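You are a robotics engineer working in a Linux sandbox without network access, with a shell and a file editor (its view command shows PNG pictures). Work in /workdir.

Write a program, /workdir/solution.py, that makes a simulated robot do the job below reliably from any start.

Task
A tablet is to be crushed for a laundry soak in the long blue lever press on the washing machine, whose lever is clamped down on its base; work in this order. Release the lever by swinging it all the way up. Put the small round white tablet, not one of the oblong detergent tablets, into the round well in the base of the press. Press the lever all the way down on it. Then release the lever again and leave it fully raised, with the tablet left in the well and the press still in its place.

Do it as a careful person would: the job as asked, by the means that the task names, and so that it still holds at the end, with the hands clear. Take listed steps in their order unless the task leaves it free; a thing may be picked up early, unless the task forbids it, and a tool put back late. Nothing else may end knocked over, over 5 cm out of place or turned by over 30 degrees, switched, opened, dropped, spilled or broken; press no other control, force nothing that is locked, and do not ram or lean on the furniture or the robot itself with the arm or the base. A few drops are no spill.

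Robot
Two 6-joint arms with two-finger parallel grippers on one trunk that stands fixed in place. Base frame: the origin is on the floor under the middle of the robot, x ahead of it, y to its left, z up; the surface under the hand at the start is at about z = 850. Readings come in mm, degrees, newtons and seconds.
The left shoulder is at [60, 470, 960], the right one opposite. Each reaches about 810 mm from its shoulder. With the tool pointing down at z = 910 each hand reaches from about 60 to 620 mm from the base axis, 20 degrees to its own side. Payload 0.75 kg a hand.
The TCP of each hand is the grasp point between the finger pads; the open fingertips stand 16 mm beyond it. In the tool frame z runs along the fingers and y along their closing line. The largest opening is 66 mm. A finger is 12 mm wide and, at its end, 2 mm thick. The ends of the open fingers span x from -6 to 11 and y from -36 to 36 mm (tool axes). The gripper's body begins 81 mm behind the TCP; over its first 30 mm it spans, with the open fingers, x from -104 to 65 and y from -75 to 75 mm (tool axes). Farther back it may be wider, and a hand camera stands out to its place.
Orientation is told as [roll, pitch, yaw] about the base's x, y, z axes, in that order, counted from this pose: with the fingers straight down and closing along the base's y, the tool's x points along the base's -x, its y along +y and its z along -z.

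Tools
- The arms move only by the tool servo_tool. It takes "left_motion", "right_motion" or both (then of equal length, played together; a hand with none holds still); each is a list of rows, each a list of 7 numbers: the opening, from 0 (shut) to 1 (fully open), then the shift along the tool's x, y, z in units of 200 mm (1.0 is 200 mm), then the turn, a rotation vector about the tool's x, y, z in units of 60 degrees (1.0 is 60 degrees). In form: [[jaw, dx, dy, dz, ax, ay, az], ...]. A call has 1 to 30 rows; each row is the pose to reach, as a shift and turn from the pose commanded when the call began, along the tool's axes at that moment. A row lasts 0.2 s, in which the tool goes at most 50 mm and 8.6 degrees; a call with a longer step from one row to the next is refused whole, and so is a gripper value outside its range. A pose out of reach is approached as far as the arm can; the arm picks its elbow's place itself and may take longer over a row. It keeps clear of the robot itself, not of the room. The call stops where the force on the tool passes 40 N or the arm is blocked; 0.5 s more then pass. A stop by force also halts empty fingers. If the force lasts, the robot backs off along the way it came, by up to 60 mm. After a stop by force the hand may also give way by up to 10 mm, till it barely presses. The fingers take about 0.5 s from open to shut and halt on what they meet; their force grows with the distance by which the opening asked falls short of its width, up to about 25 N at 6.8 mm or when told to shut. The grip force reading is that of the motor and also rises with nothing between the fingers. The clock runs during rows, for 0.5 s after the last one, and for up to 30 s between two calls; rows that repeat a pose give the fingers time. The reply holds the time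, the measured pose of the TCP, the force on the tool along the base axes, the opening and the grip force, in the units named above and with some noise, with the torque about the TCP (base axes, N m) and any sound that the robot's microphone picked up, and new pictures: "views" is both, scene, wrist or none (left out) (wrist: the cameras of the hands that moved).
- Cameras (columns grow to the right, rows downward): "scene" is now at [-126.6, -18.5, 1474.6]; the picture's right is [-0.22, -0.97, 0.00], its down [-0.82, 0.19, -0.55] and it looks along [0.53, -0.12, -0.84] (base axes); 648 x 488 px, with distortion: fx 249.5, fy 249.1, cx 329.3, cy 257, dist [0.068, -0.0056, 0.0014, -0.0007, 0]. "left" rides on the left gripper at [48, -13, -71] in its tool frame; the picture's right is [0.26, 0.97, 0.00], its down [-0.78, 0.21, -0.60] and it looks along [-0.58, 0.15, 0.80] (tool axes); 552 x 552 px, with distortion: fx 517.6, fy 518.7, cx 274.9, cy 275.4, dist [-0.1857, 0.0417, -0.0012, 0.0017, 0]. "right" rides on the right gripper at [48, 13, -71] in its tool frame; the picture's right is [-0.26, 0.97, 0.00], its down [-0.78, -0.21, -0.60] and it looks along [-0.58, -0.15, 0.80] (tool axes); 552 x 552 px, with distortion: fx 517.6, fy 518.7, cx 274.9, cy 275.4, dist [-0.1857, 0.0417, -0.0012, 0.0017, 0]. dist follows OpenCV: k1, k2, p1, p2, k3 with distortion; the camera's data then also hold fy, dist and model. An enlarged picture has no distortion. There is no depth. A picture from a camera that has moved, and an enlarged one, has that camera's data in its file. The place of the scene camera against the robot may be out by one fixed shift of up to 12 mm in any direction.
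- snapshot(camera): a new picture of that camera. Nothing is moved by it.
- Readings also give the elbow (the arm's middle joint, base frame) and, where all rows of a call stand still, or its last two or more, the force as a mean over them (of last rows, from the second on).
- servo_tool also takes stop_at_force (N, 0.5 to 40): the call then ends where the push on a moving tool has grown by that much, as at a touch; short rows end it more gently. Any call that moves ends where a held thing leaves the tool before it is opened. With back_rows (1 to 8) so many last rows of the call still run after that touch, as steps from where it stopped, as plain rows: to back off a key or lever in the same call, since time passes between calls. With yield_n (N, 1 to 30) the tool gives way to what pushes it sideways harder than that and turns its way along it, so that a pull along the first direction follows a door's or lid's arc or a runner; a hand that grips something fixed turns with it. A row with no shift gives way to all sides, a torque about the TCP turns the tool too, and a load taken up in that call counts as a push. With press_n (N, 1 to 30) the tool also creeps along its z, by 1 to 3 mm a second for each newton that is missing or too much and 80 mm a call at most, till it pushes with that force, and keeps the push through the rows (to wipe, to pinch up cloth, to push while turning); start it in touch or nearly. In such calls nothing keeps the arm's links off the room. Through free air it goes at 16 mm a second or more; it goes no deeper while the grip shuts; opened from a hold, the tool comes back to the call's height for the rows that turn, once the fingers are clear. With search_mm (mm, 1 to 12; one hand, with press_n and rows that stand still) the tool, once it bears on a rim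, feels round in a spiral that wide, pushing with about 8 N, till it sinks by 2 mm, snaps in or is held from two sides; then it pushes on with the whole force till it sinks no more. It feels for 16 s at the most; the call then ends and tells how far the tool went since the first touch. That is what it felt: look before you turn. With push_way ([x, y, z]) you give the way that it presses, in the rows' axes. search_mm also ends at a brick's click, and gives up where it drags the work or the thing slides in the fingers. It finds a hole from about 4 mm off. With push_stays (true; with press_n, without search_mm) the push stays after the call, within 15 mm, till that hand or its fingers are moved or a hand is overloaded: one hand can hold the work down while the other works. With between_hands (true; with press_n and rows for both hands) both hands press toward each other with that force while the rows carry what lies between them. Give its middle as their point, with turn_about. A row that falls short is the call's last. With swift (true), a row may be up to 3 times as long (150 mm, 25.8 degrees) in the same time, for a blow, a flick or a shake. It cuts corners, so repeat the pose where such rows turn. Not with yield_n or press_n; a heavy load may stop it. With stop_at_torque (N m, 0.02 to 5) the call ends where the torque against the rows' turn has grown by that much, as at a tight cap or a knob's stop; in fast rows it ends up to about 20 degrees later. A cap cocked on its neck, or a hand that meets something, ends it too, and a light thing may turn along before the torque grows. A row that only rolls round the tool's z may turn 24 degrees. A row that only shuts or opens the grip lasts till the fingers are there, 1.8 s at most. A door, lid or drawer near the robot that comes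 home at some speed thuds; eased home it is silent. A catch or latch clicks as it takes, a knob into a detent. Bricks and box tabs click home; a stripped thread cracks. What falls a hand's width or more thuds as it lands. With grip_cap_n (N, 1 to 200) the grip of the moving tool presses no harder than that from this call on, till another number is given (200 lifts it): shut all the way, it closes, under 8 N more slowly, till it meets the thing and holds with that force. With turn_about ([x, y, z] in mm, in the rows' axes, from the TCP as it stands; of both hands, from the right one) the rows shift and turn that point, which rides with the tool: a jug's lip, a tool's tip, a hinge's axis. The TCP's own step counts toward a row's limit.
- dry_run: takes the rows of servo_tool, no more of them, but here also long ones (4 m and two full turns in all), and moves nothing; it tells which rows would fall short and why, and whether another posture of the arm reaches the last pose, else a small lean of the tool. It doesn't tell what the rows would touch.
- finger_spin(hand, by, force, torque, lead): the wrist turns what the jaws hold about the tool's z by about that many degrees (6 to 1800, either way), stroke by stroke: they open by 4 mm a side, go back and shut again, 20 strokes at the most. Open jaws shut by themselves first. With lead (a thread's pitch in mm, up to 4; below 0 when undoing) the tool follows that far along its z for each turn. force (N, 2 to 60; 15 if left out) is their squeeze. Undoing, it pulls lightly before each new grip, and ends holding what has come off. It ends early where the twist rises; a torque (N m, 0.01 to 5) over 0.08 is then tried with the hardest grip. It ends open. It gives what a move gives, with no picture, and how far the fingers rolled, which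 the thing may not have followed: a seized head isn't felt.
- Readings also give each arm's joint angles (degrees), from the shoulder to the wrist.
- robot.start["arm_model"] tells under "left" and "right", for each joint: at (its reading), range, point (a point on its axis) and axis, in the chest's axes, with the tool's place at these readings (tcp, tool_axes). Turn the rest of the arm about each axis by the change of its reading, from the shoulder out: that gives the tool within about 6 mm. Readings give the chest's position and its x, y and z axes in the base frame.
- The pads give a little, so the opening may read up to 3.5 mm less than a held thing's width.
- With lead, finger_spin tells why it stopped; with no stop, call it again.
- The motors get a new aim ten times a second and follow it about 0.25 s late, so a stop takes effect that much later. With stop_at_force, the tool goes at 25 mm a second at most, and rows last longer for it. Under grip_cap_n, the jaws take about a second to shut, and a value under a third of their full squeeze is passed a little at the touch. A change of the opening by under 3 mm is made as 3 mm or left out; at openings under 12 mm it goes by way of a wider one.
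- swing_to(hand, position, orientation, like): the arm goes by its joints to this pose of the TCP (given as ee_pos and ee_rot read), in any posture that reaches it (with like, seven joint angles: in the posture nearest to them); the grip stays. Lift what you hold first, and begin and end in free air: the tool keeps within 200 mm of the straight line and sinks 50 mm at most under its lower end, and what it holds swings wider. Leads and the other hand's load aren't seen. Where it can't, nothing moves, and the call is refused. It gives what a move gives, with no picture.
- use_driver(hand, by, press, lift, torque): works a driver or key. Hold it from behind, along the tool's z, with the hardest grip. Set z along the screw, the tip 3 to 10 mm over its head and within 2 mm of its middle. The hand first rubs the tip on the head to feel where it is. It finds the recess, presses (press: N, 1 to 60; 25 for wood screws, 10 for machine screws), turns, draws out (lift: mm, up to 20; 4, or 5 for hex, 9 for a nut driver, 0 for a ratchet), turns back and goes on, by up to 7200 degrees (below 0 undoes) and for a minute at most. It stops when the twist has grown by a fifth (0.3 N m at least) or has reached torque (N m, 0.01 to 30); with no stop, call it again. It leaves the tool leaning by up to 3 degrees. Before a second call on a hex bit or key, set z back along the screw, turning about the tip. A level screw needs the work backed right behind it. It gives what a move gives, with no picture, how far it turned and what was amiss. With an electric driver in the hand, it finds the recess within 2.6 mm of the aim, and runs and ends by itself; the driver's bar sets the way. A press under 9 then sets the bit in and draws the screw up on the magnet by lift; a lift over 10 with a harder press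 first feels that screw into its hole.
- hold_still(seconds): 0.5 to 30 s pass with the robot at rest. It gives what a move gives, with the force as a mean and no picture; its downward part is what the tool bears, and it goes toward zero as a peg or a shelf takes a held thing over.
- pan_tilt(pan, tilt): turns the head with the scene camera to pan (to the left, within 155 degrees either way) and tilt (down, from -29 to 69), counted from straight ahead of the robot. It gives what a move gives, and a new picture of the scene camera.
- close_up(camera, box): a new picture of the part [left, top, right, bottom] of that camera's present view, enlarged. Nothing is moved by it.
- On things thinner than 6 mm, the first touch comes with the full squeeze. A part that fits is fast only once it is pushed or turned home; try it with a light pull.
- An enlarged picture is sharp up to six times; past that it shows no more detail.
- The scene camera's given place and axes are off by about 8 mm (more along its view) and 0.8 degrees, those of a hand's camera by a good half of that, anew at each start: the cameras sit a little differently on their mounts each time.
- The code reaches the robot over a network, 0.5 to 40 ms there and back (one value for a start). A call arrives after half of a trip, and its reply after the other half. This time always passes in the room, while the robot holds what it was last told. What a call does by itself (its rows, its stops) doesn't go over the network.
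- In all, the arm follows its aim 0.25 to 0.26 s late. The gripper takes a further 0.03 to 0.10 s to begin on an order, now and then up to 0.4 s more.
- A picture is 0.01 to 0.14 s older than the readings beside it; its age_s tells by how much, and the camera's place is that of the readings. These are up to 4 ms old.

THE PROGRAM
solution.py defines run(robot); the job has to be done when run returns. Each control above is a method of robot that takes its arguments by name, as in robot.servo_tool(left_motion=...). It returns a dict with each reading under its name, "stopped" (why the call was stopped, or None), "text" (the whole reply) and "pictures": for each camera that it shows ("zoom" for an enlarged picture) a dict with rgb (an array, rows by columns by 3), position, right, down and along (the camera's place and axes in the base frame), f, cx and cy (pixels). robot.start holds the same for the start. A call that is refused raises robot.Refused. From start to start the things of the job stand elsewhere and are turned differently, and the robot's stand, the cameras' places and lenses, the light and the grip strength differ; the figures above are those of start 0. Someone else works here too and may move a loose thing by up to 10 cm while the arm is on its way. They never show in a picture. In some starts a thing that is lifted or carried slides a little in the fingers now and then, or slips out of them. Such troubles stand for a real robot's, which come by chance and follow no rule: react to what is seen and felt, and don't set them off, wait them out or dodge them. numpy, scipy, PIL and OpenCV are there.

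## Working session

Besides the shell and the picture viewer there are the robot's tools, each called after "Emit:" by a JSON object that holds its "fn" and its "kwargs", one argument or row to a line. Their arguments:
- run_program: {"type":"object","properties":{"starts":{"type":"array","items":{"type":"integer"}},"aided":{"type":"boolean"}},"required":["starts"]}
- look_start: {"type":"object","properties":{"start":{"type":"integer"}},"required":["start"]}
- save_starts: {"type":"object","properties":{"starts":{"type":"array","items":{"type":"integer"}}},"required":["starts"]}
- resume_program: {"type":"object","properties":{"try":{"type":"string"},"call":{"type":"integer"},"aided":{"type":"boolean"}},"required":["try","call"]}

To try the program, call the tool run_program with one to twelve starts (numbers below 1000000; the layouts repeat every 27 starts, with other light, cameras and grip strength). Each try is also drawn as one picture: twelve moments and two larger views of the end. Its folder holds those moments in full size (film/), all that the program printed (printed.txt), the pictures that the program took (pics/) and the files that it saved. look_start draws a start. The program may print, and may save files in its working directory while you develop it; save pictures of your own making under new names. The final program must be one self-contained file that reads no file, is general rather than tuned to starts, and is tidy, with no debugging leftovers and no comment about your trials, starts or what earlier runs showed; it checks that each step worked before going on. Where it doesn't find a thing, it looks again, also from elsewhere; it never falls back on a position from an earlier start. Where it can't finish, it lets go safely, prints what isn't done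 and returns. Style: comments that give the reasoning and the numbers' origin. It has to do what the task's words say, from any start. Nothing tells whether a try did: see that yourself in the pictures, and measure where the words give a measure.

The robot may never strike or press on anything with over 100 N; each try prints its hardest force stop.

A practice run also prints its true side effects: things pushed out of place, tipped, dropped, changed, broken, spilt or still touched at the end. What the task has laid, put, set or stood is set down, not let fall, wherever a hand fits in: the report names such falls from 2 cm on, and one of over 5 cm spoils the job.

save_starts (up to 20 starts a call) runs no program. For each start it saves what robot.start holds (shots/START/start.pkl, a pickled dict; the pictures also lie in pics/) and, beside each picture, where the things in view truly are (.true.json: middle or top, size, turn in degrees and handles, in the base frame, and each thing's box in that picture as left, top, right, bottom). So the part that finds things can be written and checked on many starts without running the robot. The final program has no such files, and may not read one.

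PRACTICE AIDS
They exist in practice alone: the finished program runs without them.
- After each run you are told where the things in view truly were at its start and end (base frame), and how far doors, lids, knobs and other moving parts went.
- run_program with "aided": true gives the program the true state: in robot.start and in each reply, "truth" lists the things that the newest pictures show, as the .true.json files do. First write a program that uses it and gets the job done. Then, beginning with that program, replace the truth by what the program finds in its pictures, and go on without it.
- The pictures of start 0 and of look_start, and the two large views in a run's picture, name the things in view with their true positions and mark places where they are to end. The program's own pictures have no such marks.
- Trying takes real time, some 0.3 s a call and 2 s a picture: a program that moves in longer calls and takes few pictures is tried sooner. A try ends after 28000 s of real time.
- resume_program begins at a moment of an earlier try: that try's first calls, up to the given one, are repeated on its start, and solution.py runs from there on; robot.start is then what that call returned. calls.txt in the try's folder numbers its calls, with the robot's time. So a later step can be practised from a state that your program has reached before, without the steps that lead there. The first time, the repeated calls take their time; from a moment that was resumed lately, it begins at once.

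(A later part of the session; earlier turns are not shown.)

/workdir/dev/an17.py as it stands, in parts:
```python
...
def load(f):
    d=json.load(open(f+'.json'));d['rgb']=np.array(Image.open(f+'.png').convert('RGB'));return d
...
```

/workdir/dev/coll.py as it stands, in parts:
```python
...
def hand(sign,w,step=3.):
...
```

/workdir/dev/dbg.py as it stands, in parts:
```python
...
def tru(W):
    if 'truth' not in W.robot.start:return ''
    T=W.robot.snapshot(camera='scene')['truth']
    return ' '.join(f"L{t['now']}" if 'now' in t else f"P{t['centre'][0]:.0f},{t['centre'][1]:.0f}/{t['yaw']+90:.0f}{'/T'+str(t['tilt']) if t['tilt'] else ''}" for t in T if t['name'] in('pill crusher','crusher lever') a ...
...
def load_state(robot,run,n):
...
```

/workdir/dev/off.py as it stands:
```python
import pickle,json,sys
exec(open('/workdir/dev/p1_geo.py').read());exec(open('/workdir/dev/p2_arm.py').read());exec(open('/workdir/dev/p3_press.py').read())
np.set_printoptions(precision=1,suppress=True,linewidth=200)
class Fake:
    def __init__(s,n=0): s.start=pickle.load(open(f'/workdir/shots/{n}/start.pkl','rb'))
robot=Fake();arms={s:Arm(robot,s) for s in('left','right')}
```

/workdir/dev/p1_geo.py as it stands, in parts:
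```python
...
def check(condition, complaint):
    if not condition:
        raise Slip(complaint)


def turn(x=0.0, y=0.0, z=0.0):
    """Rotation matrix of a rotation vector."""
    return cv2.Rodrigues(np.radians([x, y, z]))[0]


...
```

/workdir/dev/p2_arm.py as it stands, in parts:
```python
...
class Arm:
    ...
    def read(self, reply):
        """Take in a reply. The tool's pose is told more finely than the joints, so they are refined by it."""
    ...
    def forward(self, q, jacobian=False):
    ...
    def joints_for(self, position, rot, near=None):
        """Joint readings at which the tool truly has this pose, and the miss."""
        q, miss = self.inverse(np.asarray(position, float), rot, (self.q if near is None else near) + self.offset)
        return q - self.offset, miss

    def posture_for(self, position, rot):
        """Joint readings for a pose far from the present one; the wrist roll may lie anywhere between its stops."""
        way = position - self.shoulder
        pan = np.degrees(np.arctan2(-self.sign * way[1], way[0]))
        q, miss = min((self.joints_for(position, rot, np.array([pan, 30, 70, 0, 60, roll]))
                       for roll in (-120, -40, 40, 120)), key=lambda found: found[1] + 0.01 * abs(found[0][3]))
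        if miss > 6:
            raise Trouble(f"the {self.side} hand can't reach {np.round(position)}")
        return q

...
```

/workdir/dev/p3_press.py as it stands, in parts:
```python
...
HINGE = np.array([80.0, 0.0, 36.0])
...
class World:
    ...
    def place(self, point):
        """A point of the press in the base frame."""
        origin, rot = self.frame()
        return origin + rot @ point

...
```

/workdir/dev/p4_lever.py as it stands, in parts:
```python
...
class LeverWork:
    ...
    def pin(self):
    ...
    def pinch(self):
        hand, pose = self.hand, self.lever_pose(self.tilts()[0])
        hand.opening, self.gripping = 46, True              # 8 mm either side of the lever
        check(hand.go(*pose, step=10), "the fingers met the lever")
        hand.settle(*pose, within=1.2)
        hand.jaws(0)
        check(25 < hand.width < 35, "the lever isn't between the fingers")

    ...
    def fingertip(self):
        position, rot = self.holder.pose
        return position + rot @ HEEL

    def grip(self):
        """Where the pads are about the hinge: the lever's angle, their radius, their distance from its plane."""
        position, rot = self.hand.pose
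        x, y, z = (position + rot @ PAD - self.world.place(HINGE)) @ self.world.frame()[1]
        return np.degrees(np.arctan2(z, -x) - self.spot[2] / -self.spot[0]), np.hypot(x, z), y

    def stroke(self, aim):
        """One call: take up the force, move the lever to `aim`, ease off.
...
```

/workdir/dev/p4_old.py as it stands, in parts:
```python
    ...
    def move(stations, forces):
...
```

```bash
cd /workdir/dev; cat e21.py; cat > e25.py <<'E'
_play=play
def run(robot):
    global play
    W,job=load_state(robot,'037_start8',369);hand,holder=job.hand,job.holder
    job.pin();job.pinch();tip=job.fingertip();print(tru(W),tip-W.place([0,0,0]),'grip',hand.width,hand.reply['right_gripper_force'],holder.reply['left_gripper_force'])
    def split(moves,**o):
        if len(moves)<2:return _play(moves,**o)
        for a,b in((0,3),(3,5),(5,7),(7,9),(9,13)):
            ok=_play({k:v[a:b] for k,v in moves.items()})
            print(b,np.round(job.grip(),1),hand.force,hand.width,'| H',job.fingertip()-tip,holder.force,tru(W))
            if not ok:break
        return ok
    play=split
    job.stroke(69)
E
./mk.sh p1_geo.py p2_arm.py p3_press.py p4_lever.py dbg.py e25.py; python3 - <<'E'
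import pickle
for n in (0,1,2,3,4,8,24):
    s=pickle.load(open(f'/workdir/shots/{n}/start.pkl','rb'));print(n,[k for k in s if k not in('pictures',)][:40] if n==0 else '',s['left_gripper_force'])
E
```

```text
def run(robot):
    robot=Counted(robot)
    arms={s:Arm(robot,s) for s in('left','right')};W=World(robot,arms)
    for s,a in arms.items():
        a.swing(PARK);a.find_mount([robot.start['pictures'][s],a.snapshot()])
    W.survey()
    job=LeverWork(W,100,17);job.come_in();a,h=job.hand,job.holder
    job.hold=(-20,28,40,100,40);h.go(*job.hold_pose(80));job.look(h);h.go(*job.hold_pose(42));job.look(h)
    a.opening=0
    Ra=turn(y=-50)@TOOL_DOWN;pa=W.place([-96,0,42])-Ra@HEEL
    a.go(pa+[0,0,30],Ra);a.settle(pa+[0,0,30],Ra);a.go(pa-[0,0,2],Ra,step=5)
    a.send([a.q+SAG+a.strain(a.q,-22*UP,HEEL)]*3);a0=np.array(a.reply['right_ee_pos'])
    h.opening=0;print()
    for t,roll in((40,40),(32,40),(24,40),(40,0),(30,0),(40,80),(32,80),(24,80),(32,-30)):
        job.hold=(-20,28,t,100,roll)
        h.go(*job.hold_pose(back=15,up=10));h.go(*job.hold_pose(up=6),step=10);h.settle(*job.hold_pose(up=6),within=1.5)
        h.go(*job.hold_pose(up=-2),step=4)
        q0=h.q.copy();p0,R=h.pose;t0=job.fingertip();way=-unit(np.cross(UP,p0-h.shoulder))
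        print('SPOT',t,roll,'z',round(t0[2]-850,1),end=' ')
        for f in(0,6,9,11,13,15,17,19,21):
            ok=h.send([q0+SAG+h.strain(q0,-27*UP+f*way,HEEL)]*3)
            d=job.fingertip()-t0
            if f==0:d0=d
            print(f'{f}:{(d-d0)@way:.1f}',end=' ')
            if abs((d-d0)@way)>4 or not ok:break
        print(h.force,np.array(h.reply['right_ee_pos'])-a0)
        if t==32 and roll==40:h.snapshot()
        if not ok:break
        h.send([h.q+SAG]*3);h.go(h.pose[0]+8*UP)
    robot.pan_tilt(pan=120,tilt=0)
0 ['stopped', 'text', 'time', 'left_ee_pos', 'left_ee_rot', 'left_wrist_force', 'left_wrist_torque', 'left_gripper_width', 'left_gripper_force', 'left_joint angles', 'left_elbow', 'right_ee_pos', 'right_ee_rot', 'right_wrist_force', 'right_wrist_torque', 'right_gripper_width', 'right_gripper_force', 'right_joint angles', 'right_elbow', 'chest position', 'chest axes', 'head pan, tilt', 'arm_model'] 0.0
1  0.0
2  0.2
3  0.0
4  0.1
8  0.0
24  0.0
```

Emit:
{"fn": "resume_program", "kwargs": {
  "try": "037_start8",
  "call": 369,
  "aided": true
}}

```text
start 8: the program ran to its end; ended at 562 s after 25 calls; force stops 1, the hardest at 40 N; side effects: pill crusher is still touched; crusher lever is still touched; picture: runs/038_start8/film.png
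truly, at the start (base frame, mm): crusher lever middle [487.0, 3.0, 885.0], turned to 0.0 degrees (shut -100.0, open 0.0); tablet middle [480.0, -117.0, 879.0], turned 90.0 degrees; pill crusher top [520.0, 3.0, 863.0], turned -90.0 degrees; gall soap bar middle [480.0, -117.0, 863.0], turned 90.0 degrees; button middle [500.0, 103.0, 852.0], turned 90.0 degrees; pill crusher middle [490.0, 3.0, 872.0], turned -90.0 degrees; washing machine program dial middle [349.0, -115.0, 776.0], turned to -0.0 degrees (shut 0.0, open 315.0); washing machine soap drawer middle [440.0, 66.0, 770.0], slid to 0.0 (shut 0.0, open 200.0); tumble dryer start button middle [337.0, 255.0, 760.0], slid to -0.0 (shut 0.0, open 2.0); washing machine power button middle [357.0, -270.0, 760.0], slid to -0.0 (shut 0.0, open 2.0)
truly, at the end (base frame, mm): crusher lever middle [539.0, -4.0, 960.0], turned to -63.7 degrees (shut -100.0, open 0.0); pill crusher top [526.0, -6.0, 863.0], turned -84.0 degrees; pill crusher middle [496.0, -8.0, 872.0], turned -84.0 degrees; washing machine soap drawer middle [440.0, 66.0, 770.0], slid to 0.0 (shut 0.0, open 200.0); gall soap bar middle [480.0, -117.0, 863.0], turned 90.0 degrees; washing machine program dial middle [349.0, -115.0, 776.0], turned to -0.0 degrees (shut 0.0, open 315.0); bottle cap middle [750.0, 23.0, 1063.0], turned -90.0 degrees; dosing cup middle [650.0, 143.0, 880.0], turned 90.0 degrees; laundry liquid bottle middle [750.0, 23.0, 959.0], turned -90.0 degrees; cleaning cloth middle [518.0, 352.0, 853.0], its own corners [[629.0, 238.0, 854.0], [634.0, 455.0, 853.0], [414.0, 462.0, 854.0], [409.0, 244.0, 853.0]], 100% lying open; sponge middle [550.0, -330.0, 866.0]; tablet tub middle [770.0, -197.0, 872.0], turned 90.0 degrees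; detergent tablet middle [791.0, -167.0, 861.0], turned 96.0 degrees; washer tap middle [883.0, -50.0, 1020.0], turned to 90.0 degrees (shut 0.0, open 90.0); detergent tablet middle [791.0, -227.0, 861.0], turned 90.0 degrees; spray bottle trigger middle [857.0, -261.0, 1075.0], turned to -0.0 degrees (shut 0.0, open 20.0)
truly, parts that move: crusher lever turns from -100 (shut) to 0 (open) degrees: 0 at the start, -63.7 to 0 on the way, -63.7 at the end; washing machine program dial turns from 0 (shut) to 315 (open) degrees: -0 at the start, -0 to -0 on the way, -0 at the end; washing machine soap drawer slides from 0 (shut) to 200 (open) mm: 0 at the start, 0 to 0 on the way, 0 at the end; tumble dryer start button slides from 0 (shut) to 2 (open) mm: -0 at the start, -0 to -0 on the way, -0 at the end; washing machine power button slides from 0 (shut) to 2 (open) mm: -0 at the start, -0 to -0 on the way, -0 at the end; tumble dryer power button slides from 0 (shut) to 2 (open) mm: -0 at the start, -0 to -0 on the way, -0 at the end; tumble dryer program dial turns from 0 (shut) to 315 (open) degrees: -0 at the start, -0 to -0 on the way, -0 at the end; washing machine start button slides from 0 (shut) to 2 (open) mm: -0 at the start, -0 to -0 on the way, -0 at the end
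[369] L-55.5 P491,-7/6 [-59.7   7.7  13. ] grip 29.8 27.2 21.5
3 [ 55.9 174.4  -0.5] [-26.3 -25.  -17.9] 29.6 | H [-0.1  0.4  0. ] [15.2 -2.1 25.3] L-55.6 P491,-7/5
5 [ 60.2 175.2  -0.8] [-14.9   7.5  -7.3] 29.8 | H [ 0.   0.5 -0.1] [15.8 -0.8 25.7] L-58.6 P492,-7/5
7 [ 64.9 174.5  -1. ] [-11.7  13.7  -6.2] 29.4 | H [ 0.3  0.5 -0. ] [15.5 -1.3 25.6] L-62.0 P494,-7/6
9 [ 70.2 175.8  -2. ] [-11.1  10.4  -0.2] 26.2 | H [-0.8 -0.1 -0.2] [13.4 -1.6 25.4] L-63.7 P497,-8/6
13 [ 70.  176.4  -2.8] [7.1 9.3 8.7] 26.2 | H [-2.  -0.4 -0.1] [ 7.7 -7.3 14.7] L-63.7 P496,-8/6
f20 56>69 [ 71. 176.  -3.] w26 H[-2. -0. -0.] L-63.7 P496,-8/6
```

```bash
cd /workdir/dev; python3 - <<'E'
s=open('p2_arm.py').read()
s=s.replace('''    def posture_for(self, position, rot):''','''    def pivot(self, q, point, position, edge):
        """Joint readings near q that put a point of the tool at a position, its jaws' faces along `edge`.

        Shoulder and elbow stay as they are. Their friction is ten times that
        of the other joints, and shows in the force reading when they move.
        """
        q = q + self.offset
        for _ in range(12):
            tcp, rot, jac = self.forward(q, jacobian=True)
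            spin = np.radians(jac[3:].T)
            jac = np.column_stack([jac[:3].T + np.cross(spin, rot @ point), 100 * np.cross(spin, rot[:, 1]) @ edge]).T
            jac[:, 1:3] = 0
            miss = np.r_[position - tcp - rot @ point, -100 * rot[:, 1] @ edge]
            q = np.clip(q + np.linalg.solve(jac.T @ jac + 0.01 * np.eye(6), jac.T @ miss), *self.limits)
        check(np.linalg.norm(miss) < 3, "the lever is out of reach")
        return q - self.offset

    def posture_for(self, position, rot):''')
open('p2_arm.py','w').write(s)
E
cat > an26.py <<'E'
exec(open('/workdir/dev/coll.py').read())
FORK=np.array([[0,0,1.],[1,0,0],[0,1,0]])
h=arms['right']
def sim(c,way,a0,a1,dip,heading,finger,q=None,n=6):
    O=np.array([*c,850.]);pt=np.array([1,33*finger,16.])
    spot=np.array([-176,0,1-5.2*way])
    R=(turn(y=a0) if way<0 else np.eye(3))@turn(z=heading)@turn(y=dip)@FORK
    p=O+HINGE+turn(y=a0)@spot-R@pt
    if q is None:q=np.array([60,20,80,70,60,0.])
    q,m=h.joints_for(p,R,q);out=[];qs=[]
    if m>2:return None,None
    for a in np.linspace(a0,a1,n):
        e=turn(y=a)@[-1,0,0] if way<0 else np.array([0,1.,0])
        try:q=h.pivot(q,pt,O+HINGE+turn(y=a)@spot,e)
        except Slip:return None,None
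        P,R=h.forward(q);out.append((P-O,R,a));qs.append(q)
    return out,np.array(qs)
PLAN=[(1,0,27,24,0,-1),(1,27,54,26,0,-1),(1,54,80,18,3,-1),(1,80,106,8,14,-1),(-1,100,57,-10,90,1),(-1,57,27,4,90,1),(-1,27,-4,27,90,-1)]
if __name__=='__main__':
  for c in[(383,0),(400,-50),(490,3),(467,50),(401,50),(475,-50)]:
    print(c)
    for pl in PLAN:
        o,qs=sim(c,*pl,q=np.array([60,20,80,-70 if pl[0]>0 else 100,60,0.]))
        if o is None:print('  ',pl,'fail');continue
        z=o[-1][1][:,2]
        print('  ',pl[:3],np.round(qs[0]),np.round(qs[-1]),'end heading %.0f dip %.0f'%(np.degrees(np.arctan2(z[1],z[0])),-np.degrees(np.arcsin(z[2]))))
E
python3 an26.py
```

```text
(383, 0)
   (1, 0, 27, 24, 0, -1) fail
   (1, 27, 54, 26, 0, -1) fail
   (1, 54, 80, 18, 3, -1) fail
   (1, 80, 106, 8, 14, -1) fail
   (-1, 100, 57) [ 35.  26.  90. 112.  50.  66.] [35. 26. 90. 83. 74. 36.] end heading 113 dip 13
   (-1, 57, 27) [ 40.  21. 110. 114.  61.  11.] [ 42.  21. 110.  89.  56.  -4.] end heading 105 dip 22
   (-1, 27, -4, 27, 90, -1) fail
(400, -50)
   (1, 0, 27, 24, 0, -1) fail
   (1, 27, 54, 26, 0, -1) fail
   (1, 54, 80, 18, 3, -1) fail
   (1, 80, 106, 8, 14, -1) fail
   (-1, 100, 57) [ 29.  24.  94. 109.  56.  67.] [29. 24. 94. 81. 79. 34.] end heading 113 dip 13
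   (-1, 57, 27) [ 33.  18. 114. 109.  67.  12.] [ 35.  18. 114.  85.  62.  -6.] end heading 106 dip 22
   (-1, 27, -4) [ 37.  17. 102.  78.  59.   9.] [ 60.  17. 102.   7.  32.  55.] end heading 68 dip 61
(490, 3)
   (1, 0, 27, 24, 0, -1) fail
   (1, 27, 54, 26, 0, -1) fail
   (1, 54, 80, 18, 3, -1) fail
   (1, 80, 106, 8, 14, -1) fail
   (-1, 100, 57) [29. 45. 57. 97. 52. 86.] [29. 45. 57. 78. 82. 49.] end heading 113 dip 13
   (-1, 57, 27) [ 32.  34.  85. 103.  64.  25.] [34. 34. 85. 78. 64.  8.] end heading 106 dip 22
   (-1, 27, -4) [35. 35. 71. 71. 63. 22.] [51. 35. 71. 18. 49. 41.] end heading 81 dip 61
(467, 50)
   (1, 0, 27, 24, 0, -1) fail
   (1, 27, 54, 26, 0, -1) fail
   (1, 54, 80, 18, 3, -1) fail
   (1, 80, 106, 8, 14, -1) fail
   (-1, 100, 57) [35. 46. 55. 98. 46. 86.] [34. 46. 55. 79. 77. 52.] end heading 113 dip 13
   (-1, 57, 27) [ 38.  36.  83. 106.  59.  25.] [40. 36. 83. 80. 59. 10.] end heading 105 dip 22
   (-1, 27, -4, 27, 90, -1) fail
(401, 50)
   (1, 0, 27, 24, 0, -1) fail
   (1, 27, 54, 26, 0, -1) fail
   (1, 54, 80, 18, 3, -1) fail
   (1, 80, 106, 8, 14, -1) fail
   (-1, 100, 57) [ 39.  34.  76. 110.  44.  72.] [39. 34. 76. 83. 71. 42.] end heading 113 dip 13
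   (-1, 57, 27) [ 44.  28.  97. 114.  57.  15.] [46. 28. 97. 87. 53.  3.] end heading 105 dip 22
   (-1, 27, -4, 27, 90, -1) fail
(475, -50)
   (1, 0, 27, 24, 0, -1) fail
   (1, 27, 54, 26, 0, -1) fail
   (1, 54, 80, 18, 3, -1) fail
   (1, 80, 106, 8, 14, -1) fail
   (-1, 100, 57) [ 25.  36.  73. 101.  57.  78.] [25. 36. 73. 78. 84. 42.] end heading 113 dip 13
   (-1, 57, 27) [ 27.  28.  97. 102.  69.  20.] [29. 28. 97. 78. 67.  1.] end heading 106 dip 22
   (-1, 27, -4) [31. 27. 85. 73. 65. 15.] [47. 27. 85. 26. 48. 31.] end heading 89 dip 61
```

```bash
cd /workdir/dev; ls -la; wc -l p*.py dbg.py; cat p1_geo.py
```

```text
total 54624
drwxr-xr-x 2 agent agent     4096 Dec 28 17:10 .
drwxr-xr-x 7 agent agent     4096 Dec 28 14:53 ..
-rw-r--r-- 1 agent agent 26819759 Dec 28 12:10 V.pkl
-rw-r--r-- 1 agent agent 28718222 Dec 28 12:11 V3.pkl
-rw-r--r-- 1 agent agent     1241 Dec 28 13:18 an10.py
-rw-r--r-- 1 agent agent     1012 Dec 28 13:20 an11.py
-rw-r--r-- 1 agent agent      570 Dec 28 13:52 an12.py
-rw-r--r-- 1 agent agent     1235 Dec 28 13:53 an13.py
-rw-r--r-- 1 agent agent     2278 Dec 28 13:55 an14.py
-rw-r--r-- 1 agent agent     1983 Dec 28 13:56 an15.py
-rw-r--r-- 1 agent agent     1233 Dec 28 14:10 an16.py
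-rw-r--r-- 1 agent agent      966 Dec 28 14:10 an17.py
-rw-r--r-- 1 agent agent      688 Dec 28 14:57 an18.py
-rw-r--r-- 1 agent agent      899 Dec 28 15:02 an19.py
-rw-r--r-- 1 agent agent      525 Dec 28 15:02 an20.py
-rw-r--r-- 1 agent agent      751 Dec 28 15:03 an21.py
-rw-r--r-- 1 agent agent     1371 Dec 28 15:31 an22.py
-rw-r--r-- 1 agent agent      648 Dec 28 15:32 an23.py
-rw-r--r-- 1 agent agent     1010 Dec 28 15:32 an24.py
-rw-r--r-- 1 agent agent      298 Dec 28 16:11 an25.py
-rw-r--r-- 1 agent agent     1320 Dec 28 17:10 an26.py
-rw-r--r-- 1 agent agent     1113 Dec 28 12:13 an3.py
-rw-r--r-- 1 agent agent      837 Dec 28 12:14 an4.py
-rw-r--r-- 1 agent agent      977 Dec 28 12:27 an5.py
-rw-r--r-- 1 agent agent     1088 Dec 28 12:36 an6.py
-rw-r--r-- 1 agent agent     1004 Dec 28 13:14 an7.py
-rw-r--r-- 1 agent agent     1088 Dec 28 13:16 an8.py
-rw-r--r-- 1 agent agent     1491 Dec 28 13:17 an9.py
-rw-r--r-- 1 agent agent     3438 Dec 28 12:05 base.py
-rw-r--r-- 1 agent agent      922 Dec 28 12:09 cal1.py
-rw-r--r-- 1 agent agent     2926 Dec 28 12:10 cal2.py
-rw-r--r-- 1 agent agent     3194 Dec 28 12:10 cal3.py
-rw-r--r-- 1 agent agent     3022 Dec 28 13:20 coll.py
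-rw-r--r-- 1 agent agent     3637 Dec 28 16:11 dbg.py
-rw-r--r-- 1 agent agent      850 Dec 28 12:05 e1.py
-rw-r--r-- 1 agent agent     4479 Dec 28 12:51 e10.py
-rw-r--r-- 1 agent agent     3913 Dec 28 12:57 e11.py
-rw-r--r-- 1 agent agent     3466 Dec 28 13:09 e12.py
-rw-r--r-- 1 agent agent     2131 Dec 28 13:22 e13.py
-rw-r--r-- 1 agent agent     1319 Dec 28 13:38 e13f.py
-rw-r--r-- 1 agent agent     1980 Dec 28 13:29 e14.py
-rw-r--r-- 1 agent agent     2113 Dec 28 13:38 e15.py
-rw-r--r-- 1 agent agent     2162 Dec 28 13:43 e16.py
-rw-r--r-- 1 agent agent      333 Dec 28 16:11 e17.py
-rw-r--r-- 1 agent agent      689 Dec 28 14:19 e18.py
-rw-r--r-- 1 agent agent     1032 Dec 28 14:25 e19.py
-rw-r--r-- 1 agent agent     1129 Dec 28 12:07 e2.py
-rw-r--r-- 1 agent agent      603 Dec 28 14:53 e20.py
-rw-r--r-- 1 agent agent     1590 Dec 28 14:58 e21.py
-rw-r--r-- 1 agent agent      734 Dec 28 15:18 e22.py
-rw-r--r-- 1 agent agent      368 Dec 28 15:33 e23.py
-rw-r--r-- 1 agent agent      682 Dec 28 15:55 e24.py
-rw-r--r-- 1 agent agent      664 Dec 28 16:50 e25.py
-rw-r--r-- 1 agent agent      662 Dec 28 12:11 e3.py
-rw-r--r-- 1 agent agent     1604 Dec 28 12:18 e4.py
-rw-r--r-- 1 agent agent     2090 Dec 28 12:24 e5.py
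-rw-r--r-- 1 agent agent     2660 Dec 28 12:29 e6.py
-rw-r--r-- 1 agent agent     3005 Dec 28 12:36 e7.py
-rw-r--r-- 1 agent agent     3210 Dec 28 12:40 e8.py
-rw-r--r-- 1 agent agent     3873 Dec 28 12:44 e9.py
-rw-r--r-- 1 agent agent     2853 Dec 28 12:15 fing.py
-rw-r--r-- 1 agent agent     2564 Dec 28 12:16 fing2.py
-rw-r--r-- 1 agent agent      838 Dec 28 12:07 kin.py
-rwxr-xr-x 1 agent agent       55 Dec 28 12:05 mk.sh
-rw-r--r-- 1 agent agent      379 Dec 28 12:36 off.py
-rw-r--r-- 1 agent agent     4829 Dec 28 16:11 p1_geo.py
-rw-r--r-- 1 agent agent    13982 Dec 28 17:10 p2_arm.py
-rw-r--r-- 1 agent agent    16910 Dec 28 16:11 p3_press.py
-rw-r--r-- 1 agent agent    14872 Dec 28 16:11 p4_lever.py
-rw-r--r-- 1 agent agent     3910 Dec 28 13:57 p4_old.py
-rw-r--r-- 1 agent agent    13363 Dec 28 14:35 p4_old2.py
-rw-r--r-- 1 agent agent    13989 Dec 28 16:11 p4_old3.py
-rw-r--r-- 1 agent agent     1368 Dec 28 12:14 reach.py
-rw-r--r-- 1 agent agent     2059 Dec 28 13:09 setup12.py
-rw-r--r-- 1 agent agent      720 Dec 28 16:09 t_draw.py
-rw-r--r-- 1 agent agent     1072 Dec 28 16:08 t_look.py
-rw-r--r-- 1 agent agent      387 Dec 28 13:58 t_rough.py
-rw-r--r-- 1 agent agent      463 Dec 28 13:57 t_rough2.py
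-rw-r--r-- 1 agent agent     4273 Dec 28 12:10 vis0.py
  120 p1_geo.py
  275 p2_arm.py
  303 p3_press.py
  278 p4_lever.py
   83 p4_old.py
  251 p4_old2.py
  268 p4_old3.py
   63 dbg.py
 1641 total
from itertools import product

import cv2
import numpy as np
from scipy.ndimage import gaussian_filter, map_coordinates
from scipy.optimize import least_squares

# ------------------------------------------------------------------ geometry
# Millimetres and degrees throughout. A pose is (position, rotation matrix).

UP = np.array([0.0, 0.0, 1.0])
TOOL_DOWN = np.diag([-1.0, 1.0, -1.0])      # the tool's axes at roll = pitch = yaw = 0
TOP_Z = 850.0                               # top of the washing machine


class Trouble(Exception):
    """A step that can't be finished; the text says what isn't done."""


class Slip(Exception):
    """Something didn't go as planned; letting go, looking again and starting over may mend it."""


def check(condition, complaint):
    if not condition:
        raise Slip(complaint)


def turn(x=0.0, y=0.0, z=0.0):
    """Rotation matrix of a rotation vector."""
    return cv2.Rodrigues(np.radians([x, y, z]))[0]


def rotvec(rot):
    return np.degrees(cv2.Rodrigues(np.ascontiguousarray(rot))[0].ravel())


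def unit(v):
    return v / np.maximum(np.linalg.norm(v, axis=-1, keepdims=True), 1e-9)


def from_rpy(rpy):
    return turn(z=rpy[2]) @ turn(y=rpy[1]) @ turn(x=rpy[0]) @ TOOL_DOWN


def to_rpy(rot):
    m = rot @ TOOL_DOWN
    return np.degrees([np.arctan2(m[2, 1], m[2, 2]), -np.arcsin(m[2, 0]), np.arctan2(m[1, 0], m[0, 0])])


def leaning(tilt, heading):
    """Tool axes with the fingers `tilt` off straight down, pointing toward `heading`.

    The jaws close level and the camera is on the upper side, from where it
    looks down past the fingertips at the work.
    """
    return turn(z=heading) @ turn(y=-tilt) @ TOOL_DOWN @ turn(z=180)


class Camera:
    """A picture with its lens and a pose (columns of `axes`: right, down, along)."""

    def __init__(self, picture, position=None, axes=None):
        self.picture = picture
        self.position = np.array(picture["position"], float) if position is None else position
        self.axes = np.column_stack([picture[k] for k in ("right", "down", "along")]) if axes is None else axes
        self.focal = np.array([picture["f"], picture.get("fy", picture["f"])], float)
        self.centre = np.array([picture["cx"], picture["cy"]], float)
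        self.dist = np.array(picture.get("dist", np.zeros(5)), float)

    def nudged(self, error, about=None):
        """The camera shifted by error[:3] and turned by error[3:] about a point (its own place)."""
        about = self.position if about is None else about
        rot = turn(*error[3:])
        return Camera(self.picture, about + rot @ (self.position - about) + error[:3], rot @ self.axes)

    def within(self, origin, rot):
        """The same camera, told in the frame that has this pose."""
        return Camera(self.picture, (self.position - origin) @ rot, rot.T @ self.axes)

    def project(self, points):
        local = (np.atleast_2d(points) - self.position) @ self.axes
        x, y = (local[:, :2] / np.maximum(local[:, 2:], 1.0)).T
        k1, k2, p1, p2, k3 = self.dist
        r2 = x * x + y * y
        k = 1 + r2 * (k1 + r2 * (k2 + r2 * k3))
        bent = np.column_stack([x * k + 2 * p1 * x * y + p2 * (r2 + 2 * x * x),
                                y * k + p1 * (r2 + 2 * y * y) + 2 * p2 * x * y])
        return bent * self.focal + self.centre

    def on_level(self, pixels, z):
        """The points at height z that these pixels show."""
        bent = (np.atleast_2d(pixels).astype(float) - self.centre) / self.focal
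        flat = cv2.undistortPoints(bent[:, None], np.eye(3), self.dist)[:, 0]
        rays = np.column_stack([flat, np.ones(len(flat))]) @ self.axes.T
        return self.position + rays * ((z - self.position[2]) / np.minimum(rays[:, 2:], -1e-3))


def sample(image, pixels, outside=np.nan):
    return map_coordinates(image, [pixels[..., 1], pixels[..., 0]], order=1, cval=outside)


def find_steps(image, pixels, normals, reach, least, allowed):
    """Seek along each normal, within `reach` pixels, the steepest rise of `image`.

    allowed(before, after) gets the pixels 4 px either side of each candidate.
    Returns which normals met a rise of `least` per pixel, and where.
    """
    offsets = np.arange(-reach - 1, reach + 1.5)
    line = pixels[:, None] + normals[:, None] * offsets[:, None]
    slope = np.nan_to_num(np.gradient(sample(image, line), axis=1))
    side = 4 * normals[:, None]
    score = np.where(allowed(line - side, line + side), slope, 0)
    best = score[:, 1:-1].argmax(axis=1) + 1
    rows = np.arange(len(best))
    a, b, c = slope[rows, best - 1], slope[rows, best], slope[rows, best + 1]
    found = (score[rows, best] > least) & (b >= a) & (b >= c)
    peak = offsets[best] + 0.5 * (a - c) / np.minimum(a - 2 * b + c, -1e-6)
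    return found, pixels + normals * peak[:, None]
```

```bash
cd /workdir/dev; cat p2_arm.py
```

```text
# ------------------------------------------------------------------ the arms

FULL_OPEN = 66.0
# Each joint is a spring with friction. Unloaded, its command lies SAG beyond
# its reading, and DRAG farther in the direction in which it last moved
# (measured with slow staircase moves).
SAG = np.array([0.0, -1.5, -0.05, 0.0, 0.0, 0.0])
DRAG = np.array([0.2, 1.2, 0.45, 0.2, 0.3, 0.2])
STIFFNESS = np.array([2.5, 3.4, 4.7, 0.9, 2.0, 2.0])        # N m a degree: force readings against lags
# Outline of a fingertip as the hand camera sees it: tool x, distance outward
# from the gripping face, tool z (fitted to pictures of the open hand).
FINGER_OUTLINE = np.array([[11.9, 6.7, -2.0], [7.9, 0.0, 16.0], [-2.5, 0.0, 16.0], [-6.7, 0.0, -9.0]])
HEEL = np.array([-2.5, 0.0, 16.0])          # its corner away from the camera: lowest when the hand leans
# High up and off to its own side, an arm hides nothing from the scene camera.
PARK = np.array([25.0, -10.0, 85.0, 0.0, 75.0, 40.0])


def play(moves, **options):
    """Play joint commands as rows: equally many for each arm in `moves`. False if the robot stopped the call."""
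    arms = list(moves)
    path = [np.array([arm.command for arm in arms])]
    for step in np.stack([moves[arm] for arm in arms], axis=1):
        last, size = path[-1], 0
        for arm, before, after in zip(arms, last, step):
            (p0, r0), (p1, r1) = arm.forward(before), arm.forward(after)
            size = max(size, np.linalg.norm(p1 - p0) / 45, np.linalg.norm(rotvec(r1 @ r0.T)) / 7.5)
        path += list(np.linspace(last, step, int(size) + 2)[1:])        # within a row's 50 mm and 8.6 degrees
    for first in range(1, len(path), 30):
        chunk, motions = np.array(path[first:first + 30]), {}
        for arm, commands in zip(arms, chunk.transpose(1, 0, 2)):
            p0, r0 = arm.forward(arm.command)
            rows = [[arm.opening / FULL_OPEN, *((p - p0) @ r0 / 200), *(rotvec(r0.T @ r) / 60)]
                    for p, r in map(arm.forward, commands)]
            motions[arm.side + "_motion"] = np.array(rows).tolist()
            arm.command = commands[-1]
        reply = arms[0].robot.servo_tool(**motions, **options)
        for arm in arms:
            arm.read(reply)
            if reply["stopped"]:
                arm.command = arm.q + SAG
        if reply["stopped"]:
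            print(reply["stopped"])
            return False
    return True


class Arm:
    """One arm, driven in joint space so that its friction can be allowed for.

    `offset` is the estimate of true minus read joint angles; the poses given
    to and returned by this class are true ones.
    """

    JOINTS = [0, 1, 3, 4, 5, 6]             # the third of the seven readings is a dummy

    def __init__(self, robot, side):
        self.robot, self.side = robot, side
        self.sign = 1 if side == "left" else -1
        model = robot.start["arm_model"][side]
        chest = np.array(robot.start["chest axes"]).T
        origin = np.array(robot.start["chest position"])
        self.at = np.array(model["at"])[self.JOINTS]
        self.limits = np.array(model["range"])[self.JOINTS].T + [[4], [-4]]
        self.points = np.array(model["point"])[self.JOINTS] @ chest.T + origin
        self.axes = unit(np.array(model["axis"])[self.JOINTS] @ chest.T)
        self.tcp = chest @ model["tcp"] + origin
        u, _, vt = np.linalg.svd(chest @ np.array(model["tool_axes"]).T)
        self.tool = u @ vt
        self.shoulder = self.points[1]
        self.offset = np.zeros(6)
        self.opening = FULL_OPEN
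        self.read(robot.start)
        self.command = self.q + SAG
        self.mount = Camera(robot.start["pictures"][side]).within(*self.forward(self.q))

    def read(self, reply):
        """Take in a reply. The tool's pose is told more finely than the joints, so they are refined by it."""
        self.reply = reply
        rough = np.array(reply[self.side + "_joint angles"])[self.JOINTS]
        told = np.array(reply[self.side + "_ee_pos"]), from_rpy(reply[self.side + "_ee_rot"])
        self.q = self.inverse(*told, rough, bounded=False)[0]
        self.width = reply[self.side + "_gripper_width"]
        self.force = np.array(reply[self.side + "_wrist_force"], float)

    def forward(self, q, jacobian=False):
        rot, shift, axes, points = np.eye(3), np.zeros(3), [], []
        for axis, point, angle in zip(self.axes, self.points, q - self.at):
            axes.append(rot @ axis)
            points.append(rot @ point + shift)
            rot = rot @ turn(*(axis * angle))
            shift = points[-1] - rot @ point
        tcp = rot @ self.tcp + shift
        if not jacobian:
            return tcp, rot @ self.tool
        return tcp, rot @ self.tool, np.hstack([np.radians(np.cross(axes, tcp - np.array(points))), axes]).T

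    def inverse(self, position, rot, q, bounded=True):
        """Joint angles near q for a pose, and by how much they miss it (a degree counts as 2 mm)."""
        weight = np.array([1, 1, 1, 2, 2, 2.0])
        for _ in range(40):
            now, now_rot, jac = self.forward(q, jacobian=True)
            miss = np.r_[position - now, rotvec(rot @ now_rot.T)] * weight
            jac = jac * weight[:, None]
            step = np.linalg.solve(jac.T @ jac + 0.02 * np.eye(6), jac.T @ miss)
            if np.abs(step).max() < 0.005:
                break
            q = q + step * min(1, 15 / np.abs(step).max())
            if bounded:
                q = np.clip(q, *self.limits)
        return q, np.linalg.norm(miss)

    def joints_for(self, position, rot, near=None):
        """Joint readings at which the tool truly has this pose, and the miss."""
        q, miss = self.inverse(np.asarray(position, float), rot, (self.q if near is None else near) + self.offset)
        return q - self.offset, miss

    def pivot(self, q, point, position, edge):
        """Joint readings near q that put a point of the tool at a position, its jaws' faces along `edge`.

        Shoulder and elbow stay as they are. Their friction is ten times that
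        of the other joints, and shows in the force reading when they move.
        """
        q = q + self.offset
        for _ in range(12):
            tcp, rot, jac = self.forward(q, jacobian=True)
            spin = np.radians(jac[3:].T)
            jac = np.column_stack([jac[:3].T + np.cross(spin, rot @ point), 100 * np.cross(spin, rot[:, 1]) @ edge]).T
            jac[:, 1:3] = 0
            miss = np.r_[position - tcp - rot @ point, -100 * rot[:, 1] @ edge]
            q = np.clip(q + np.linalg.solve(jac.T @ jac + 0.01 * np.eye(6), jac.T @ miss), *self.limits)
        check(np.linalg.norm(miss) < 3, "the lever is out of reach")
        return q - self.offset

    def posture_for(self, position, rot):
        """Joint readings for a pose far from the present one; the wrist roll may lie anywhere between its stops."""
        way = position - self.shoulder
        pan = np.degrees(np.arctan2(-self.sign * way[1], way[0]))
        q, miss = min((self.joints_for(position, rot, np.array([pan, 30, 70, 0, 60, roll]))
                       for roll in (-120, -40, 40, 120)), key=lambda found: found[1] + 0.01 * abs(found[0][3]))
        if miss > 6:
            raise Trouble(f"the {self.side} hand can't reach {np.round(position)}")
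        return q

    @property
    def pose(self):
        return self.forward(self.q + self.offset)

    def camera(self, picture, offset=None):
        position, rot = self.forward(self.q + (self.offset if offset is None else offset))
        return Camera(picture, position + rot @ self.mount.position, rot @ self.mount.axes)

    def snapshot(self):
        """A picture with fresh readings beside it, since the joints creep at rest."""
        self.send([self.command], views="wrist")
        return self.reply["pictures"][self.side]

    def send(self, commands, **options):
        return play({self: commands}, **options)

    def strain(self, q, force, at=(0, 0, 0)):
        """How far the commands must lie beyond the joints for a point of the tool to push with this force."""
        _, rot, jac = self.forward(q + self.offset, jacobian=True)
        return (np.degrees(jac[:3]).T @ force + jac[3:].T @ np.cross(rot @ at, force)) / 1000 / STIFFNESS

    def follow(self, poses, **options):
        """Pass through true poses, one a row, each joint led by the lag that its direction of travel needs."""
        path = [self.q]
        for position, rot in poses:
            q, miss = self.joints_for(position, rot, path[-1])
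            if miss > 6:
                raise Trouble(f"the {self.side} hand can't reach {np.round(position)}")
            path.append(q)
        return self.track(path[1:], **options)

    def travel(self, goal, **options):
        """Straight move in joint space, 3 degrees a row (7 for the wrist roll)."""
        rows = int((np.abs(goal - self.q) / [3, 3, 4, 5, 5, 7]).max()) + 1
        return self.track(np.linspace(self.q, goal, rows + 1)[1:], **options)

    def track(self, path, **options):
        q, lag, commands = self.q, self.command - self.q, []
        for ahead in path:
            # A tenth of the dead zone's travel is enough to call it a reversal.
            lag = np.clip(lag + 10 * (ahead - q), SAG - DRAG, SAG + DRAG)
            commands.append(ahead + lag)
            q = ahead
        return self.send(commands + commands[-1:], **options)

    def go(self, position, rot=None, step=20.0, **options):
        """Straight move, `step` mm a row."""
        p0, r0 = self.pose
        swing = np.zeros(3) if rot is None else rotvec(rot @ r0.T)
        rows = int(max(np.linalg.norm(position - p0) / step, np.linalg.norm(swing) / 5)) + 1
        return self.follow([(p0 + (position - p0) * k, turn(*(swing * k)) @ r0)
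                            for k in np.arange(1, rows + 1) / rows], **options)

    def settle(self, position, rot, within=1.0, tries=6):
        """Trim the pose by the readings. A joint that must reverse gets most of its dead zone at once."""
        goal = self.joints_for(position, rot)[0]
        for _ in range(tries):
            if np.linalg.norm(self.pose[0] - position) < within:
                return True
            error, lag = goal - self.q, self.command - self.q
            way = np.sign(error) * (np.abs(error) > 0.05)
            lag = np.where(way * (lag - SAG) < 0.7 * DRAG * np.abs(way), SAG + 0.7 * DRAG * way, lag)
            lag = np.clip(lag, SAG - 1.3 * DRAG - 0.3, SAG + 1.3 * DRAG + 0.3)
            if not self.send([goal + lag] * 2):
                break
        return np.linalg.norm(self.pose[0] - position) < within

    def jaws(self, opening, rows=4, **options):
        self.opening = float(np.clip(opening, 0, FULL_OPEN))
        return self.send([self.command] * rows, **options)

    def swing(self, q):
        """Joint move through free air. Its goal is absolute, so the commanded pose is known again after it."""
        position, rot = self.forward(q)
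        self.read(self.robot.swing_to(hand=self.side, position=position.tolist(), orientation=to_rpy(rot).tolist(),
                                      like=np.insert(q, 2, 0.0).tolist()))
        self.command = q

    def park(self):
        self.opening = FULL_OPEN
        self.travel(PARK)
        self.swing(PARK)

    def finger_lines(self, width):
        """Points on the outline of both fingertips, and the outline's direction at them."""
        points, ways = [], []
        for side in (-1, 1):
            corners = (FINGER_OUTLINE + [0, width / 2, 0]) * [1, side, 1]
            for a, b, count in zip(corners, corners[1:], (10, 5, 10)):
                points += [a + (b - a) * t for t in np.linspace(0.15, 0.85, count)]
                ways += [side * (b - a)] * count
        return np.array(points), np.array(ways)

    def find_mount(self, pictures):
        """Measure where the camera sits against the fingertips, from pictures of the open hand.

        The mount is off by several millimetres, more than the tablet is
        thick. The fingers are black in every picture, so the brightest of all
        shows them against something light.
        """
        bright = gaussian_filter(np.max([p["rgb"].max(axis=2) for p in pictures], axis=0).astype(float), 1)
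        points, ways = self.finger_lines(self.width)
        error, spread = np.zeros(6), np.array([3.5, 3.0, 5.0, 0.3, 0.3, 0.3])
        for reach in (50, 25, 12, 6):
            camera = self.mount.nudged(error)
            pixels = camera.project(points)
            normals = unit(camera.project(points + 0.01 * ways) - pixels) @ [[0, 1], [-1, 0]]
            found, edges = find_steps(bright, pixels, normals, reach, 6,
                                      lambda a, b: (sample(bright, a) < 105) & (sample(bright, b) > 90))

            def misfit(e):
                return np.r_[((self.mount.nudged(e).project(points) - edges) * normals).sum(axis=1)[found], e / spread]

            error = least_squares(misfit, error, loss="soft_l1", f_scale=reach / 6).x
        fitting = (np.abs(misfit(error)[:-6]) < 2).sum()
        if fitting >= 35:
            self.mount = self.mount.nudged(error)
        return fitting >= 35

    def finger_mask(self, shape):
        """Where the fingers cover the picture, with 6 px to spare."""
        mask = np.zeros(shape, np.uint8)
        for side in (-1, 1):
            root = [[24, 0, -40], [24, 28, -40], [-14, 0, -50], [-14, 28, -50]]
            corners = (np.vstack([FINGER_OUTLINE, root]) + [0, self.width / 2, 0]) * [1, side, 1]
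            between = np.vstack([corners[[1, 2]].repeat(4, axis=0) * (1 - t) + np.tile(corners[4:], (2, 1)) * t
                                 for t in (0.3, 0.5, 0.7)])
            pixels = self.mount.project(np.vstack([corners[:4], between]))
            cv2.fillConvexPoly(mask, cv2.convexHull(np.clip(pixels, -3000, 3000).astype(np.int32)), 1)
        return cv2.dilate(mask, np.ones((13, 13), np.uint8)).astype(float)
```

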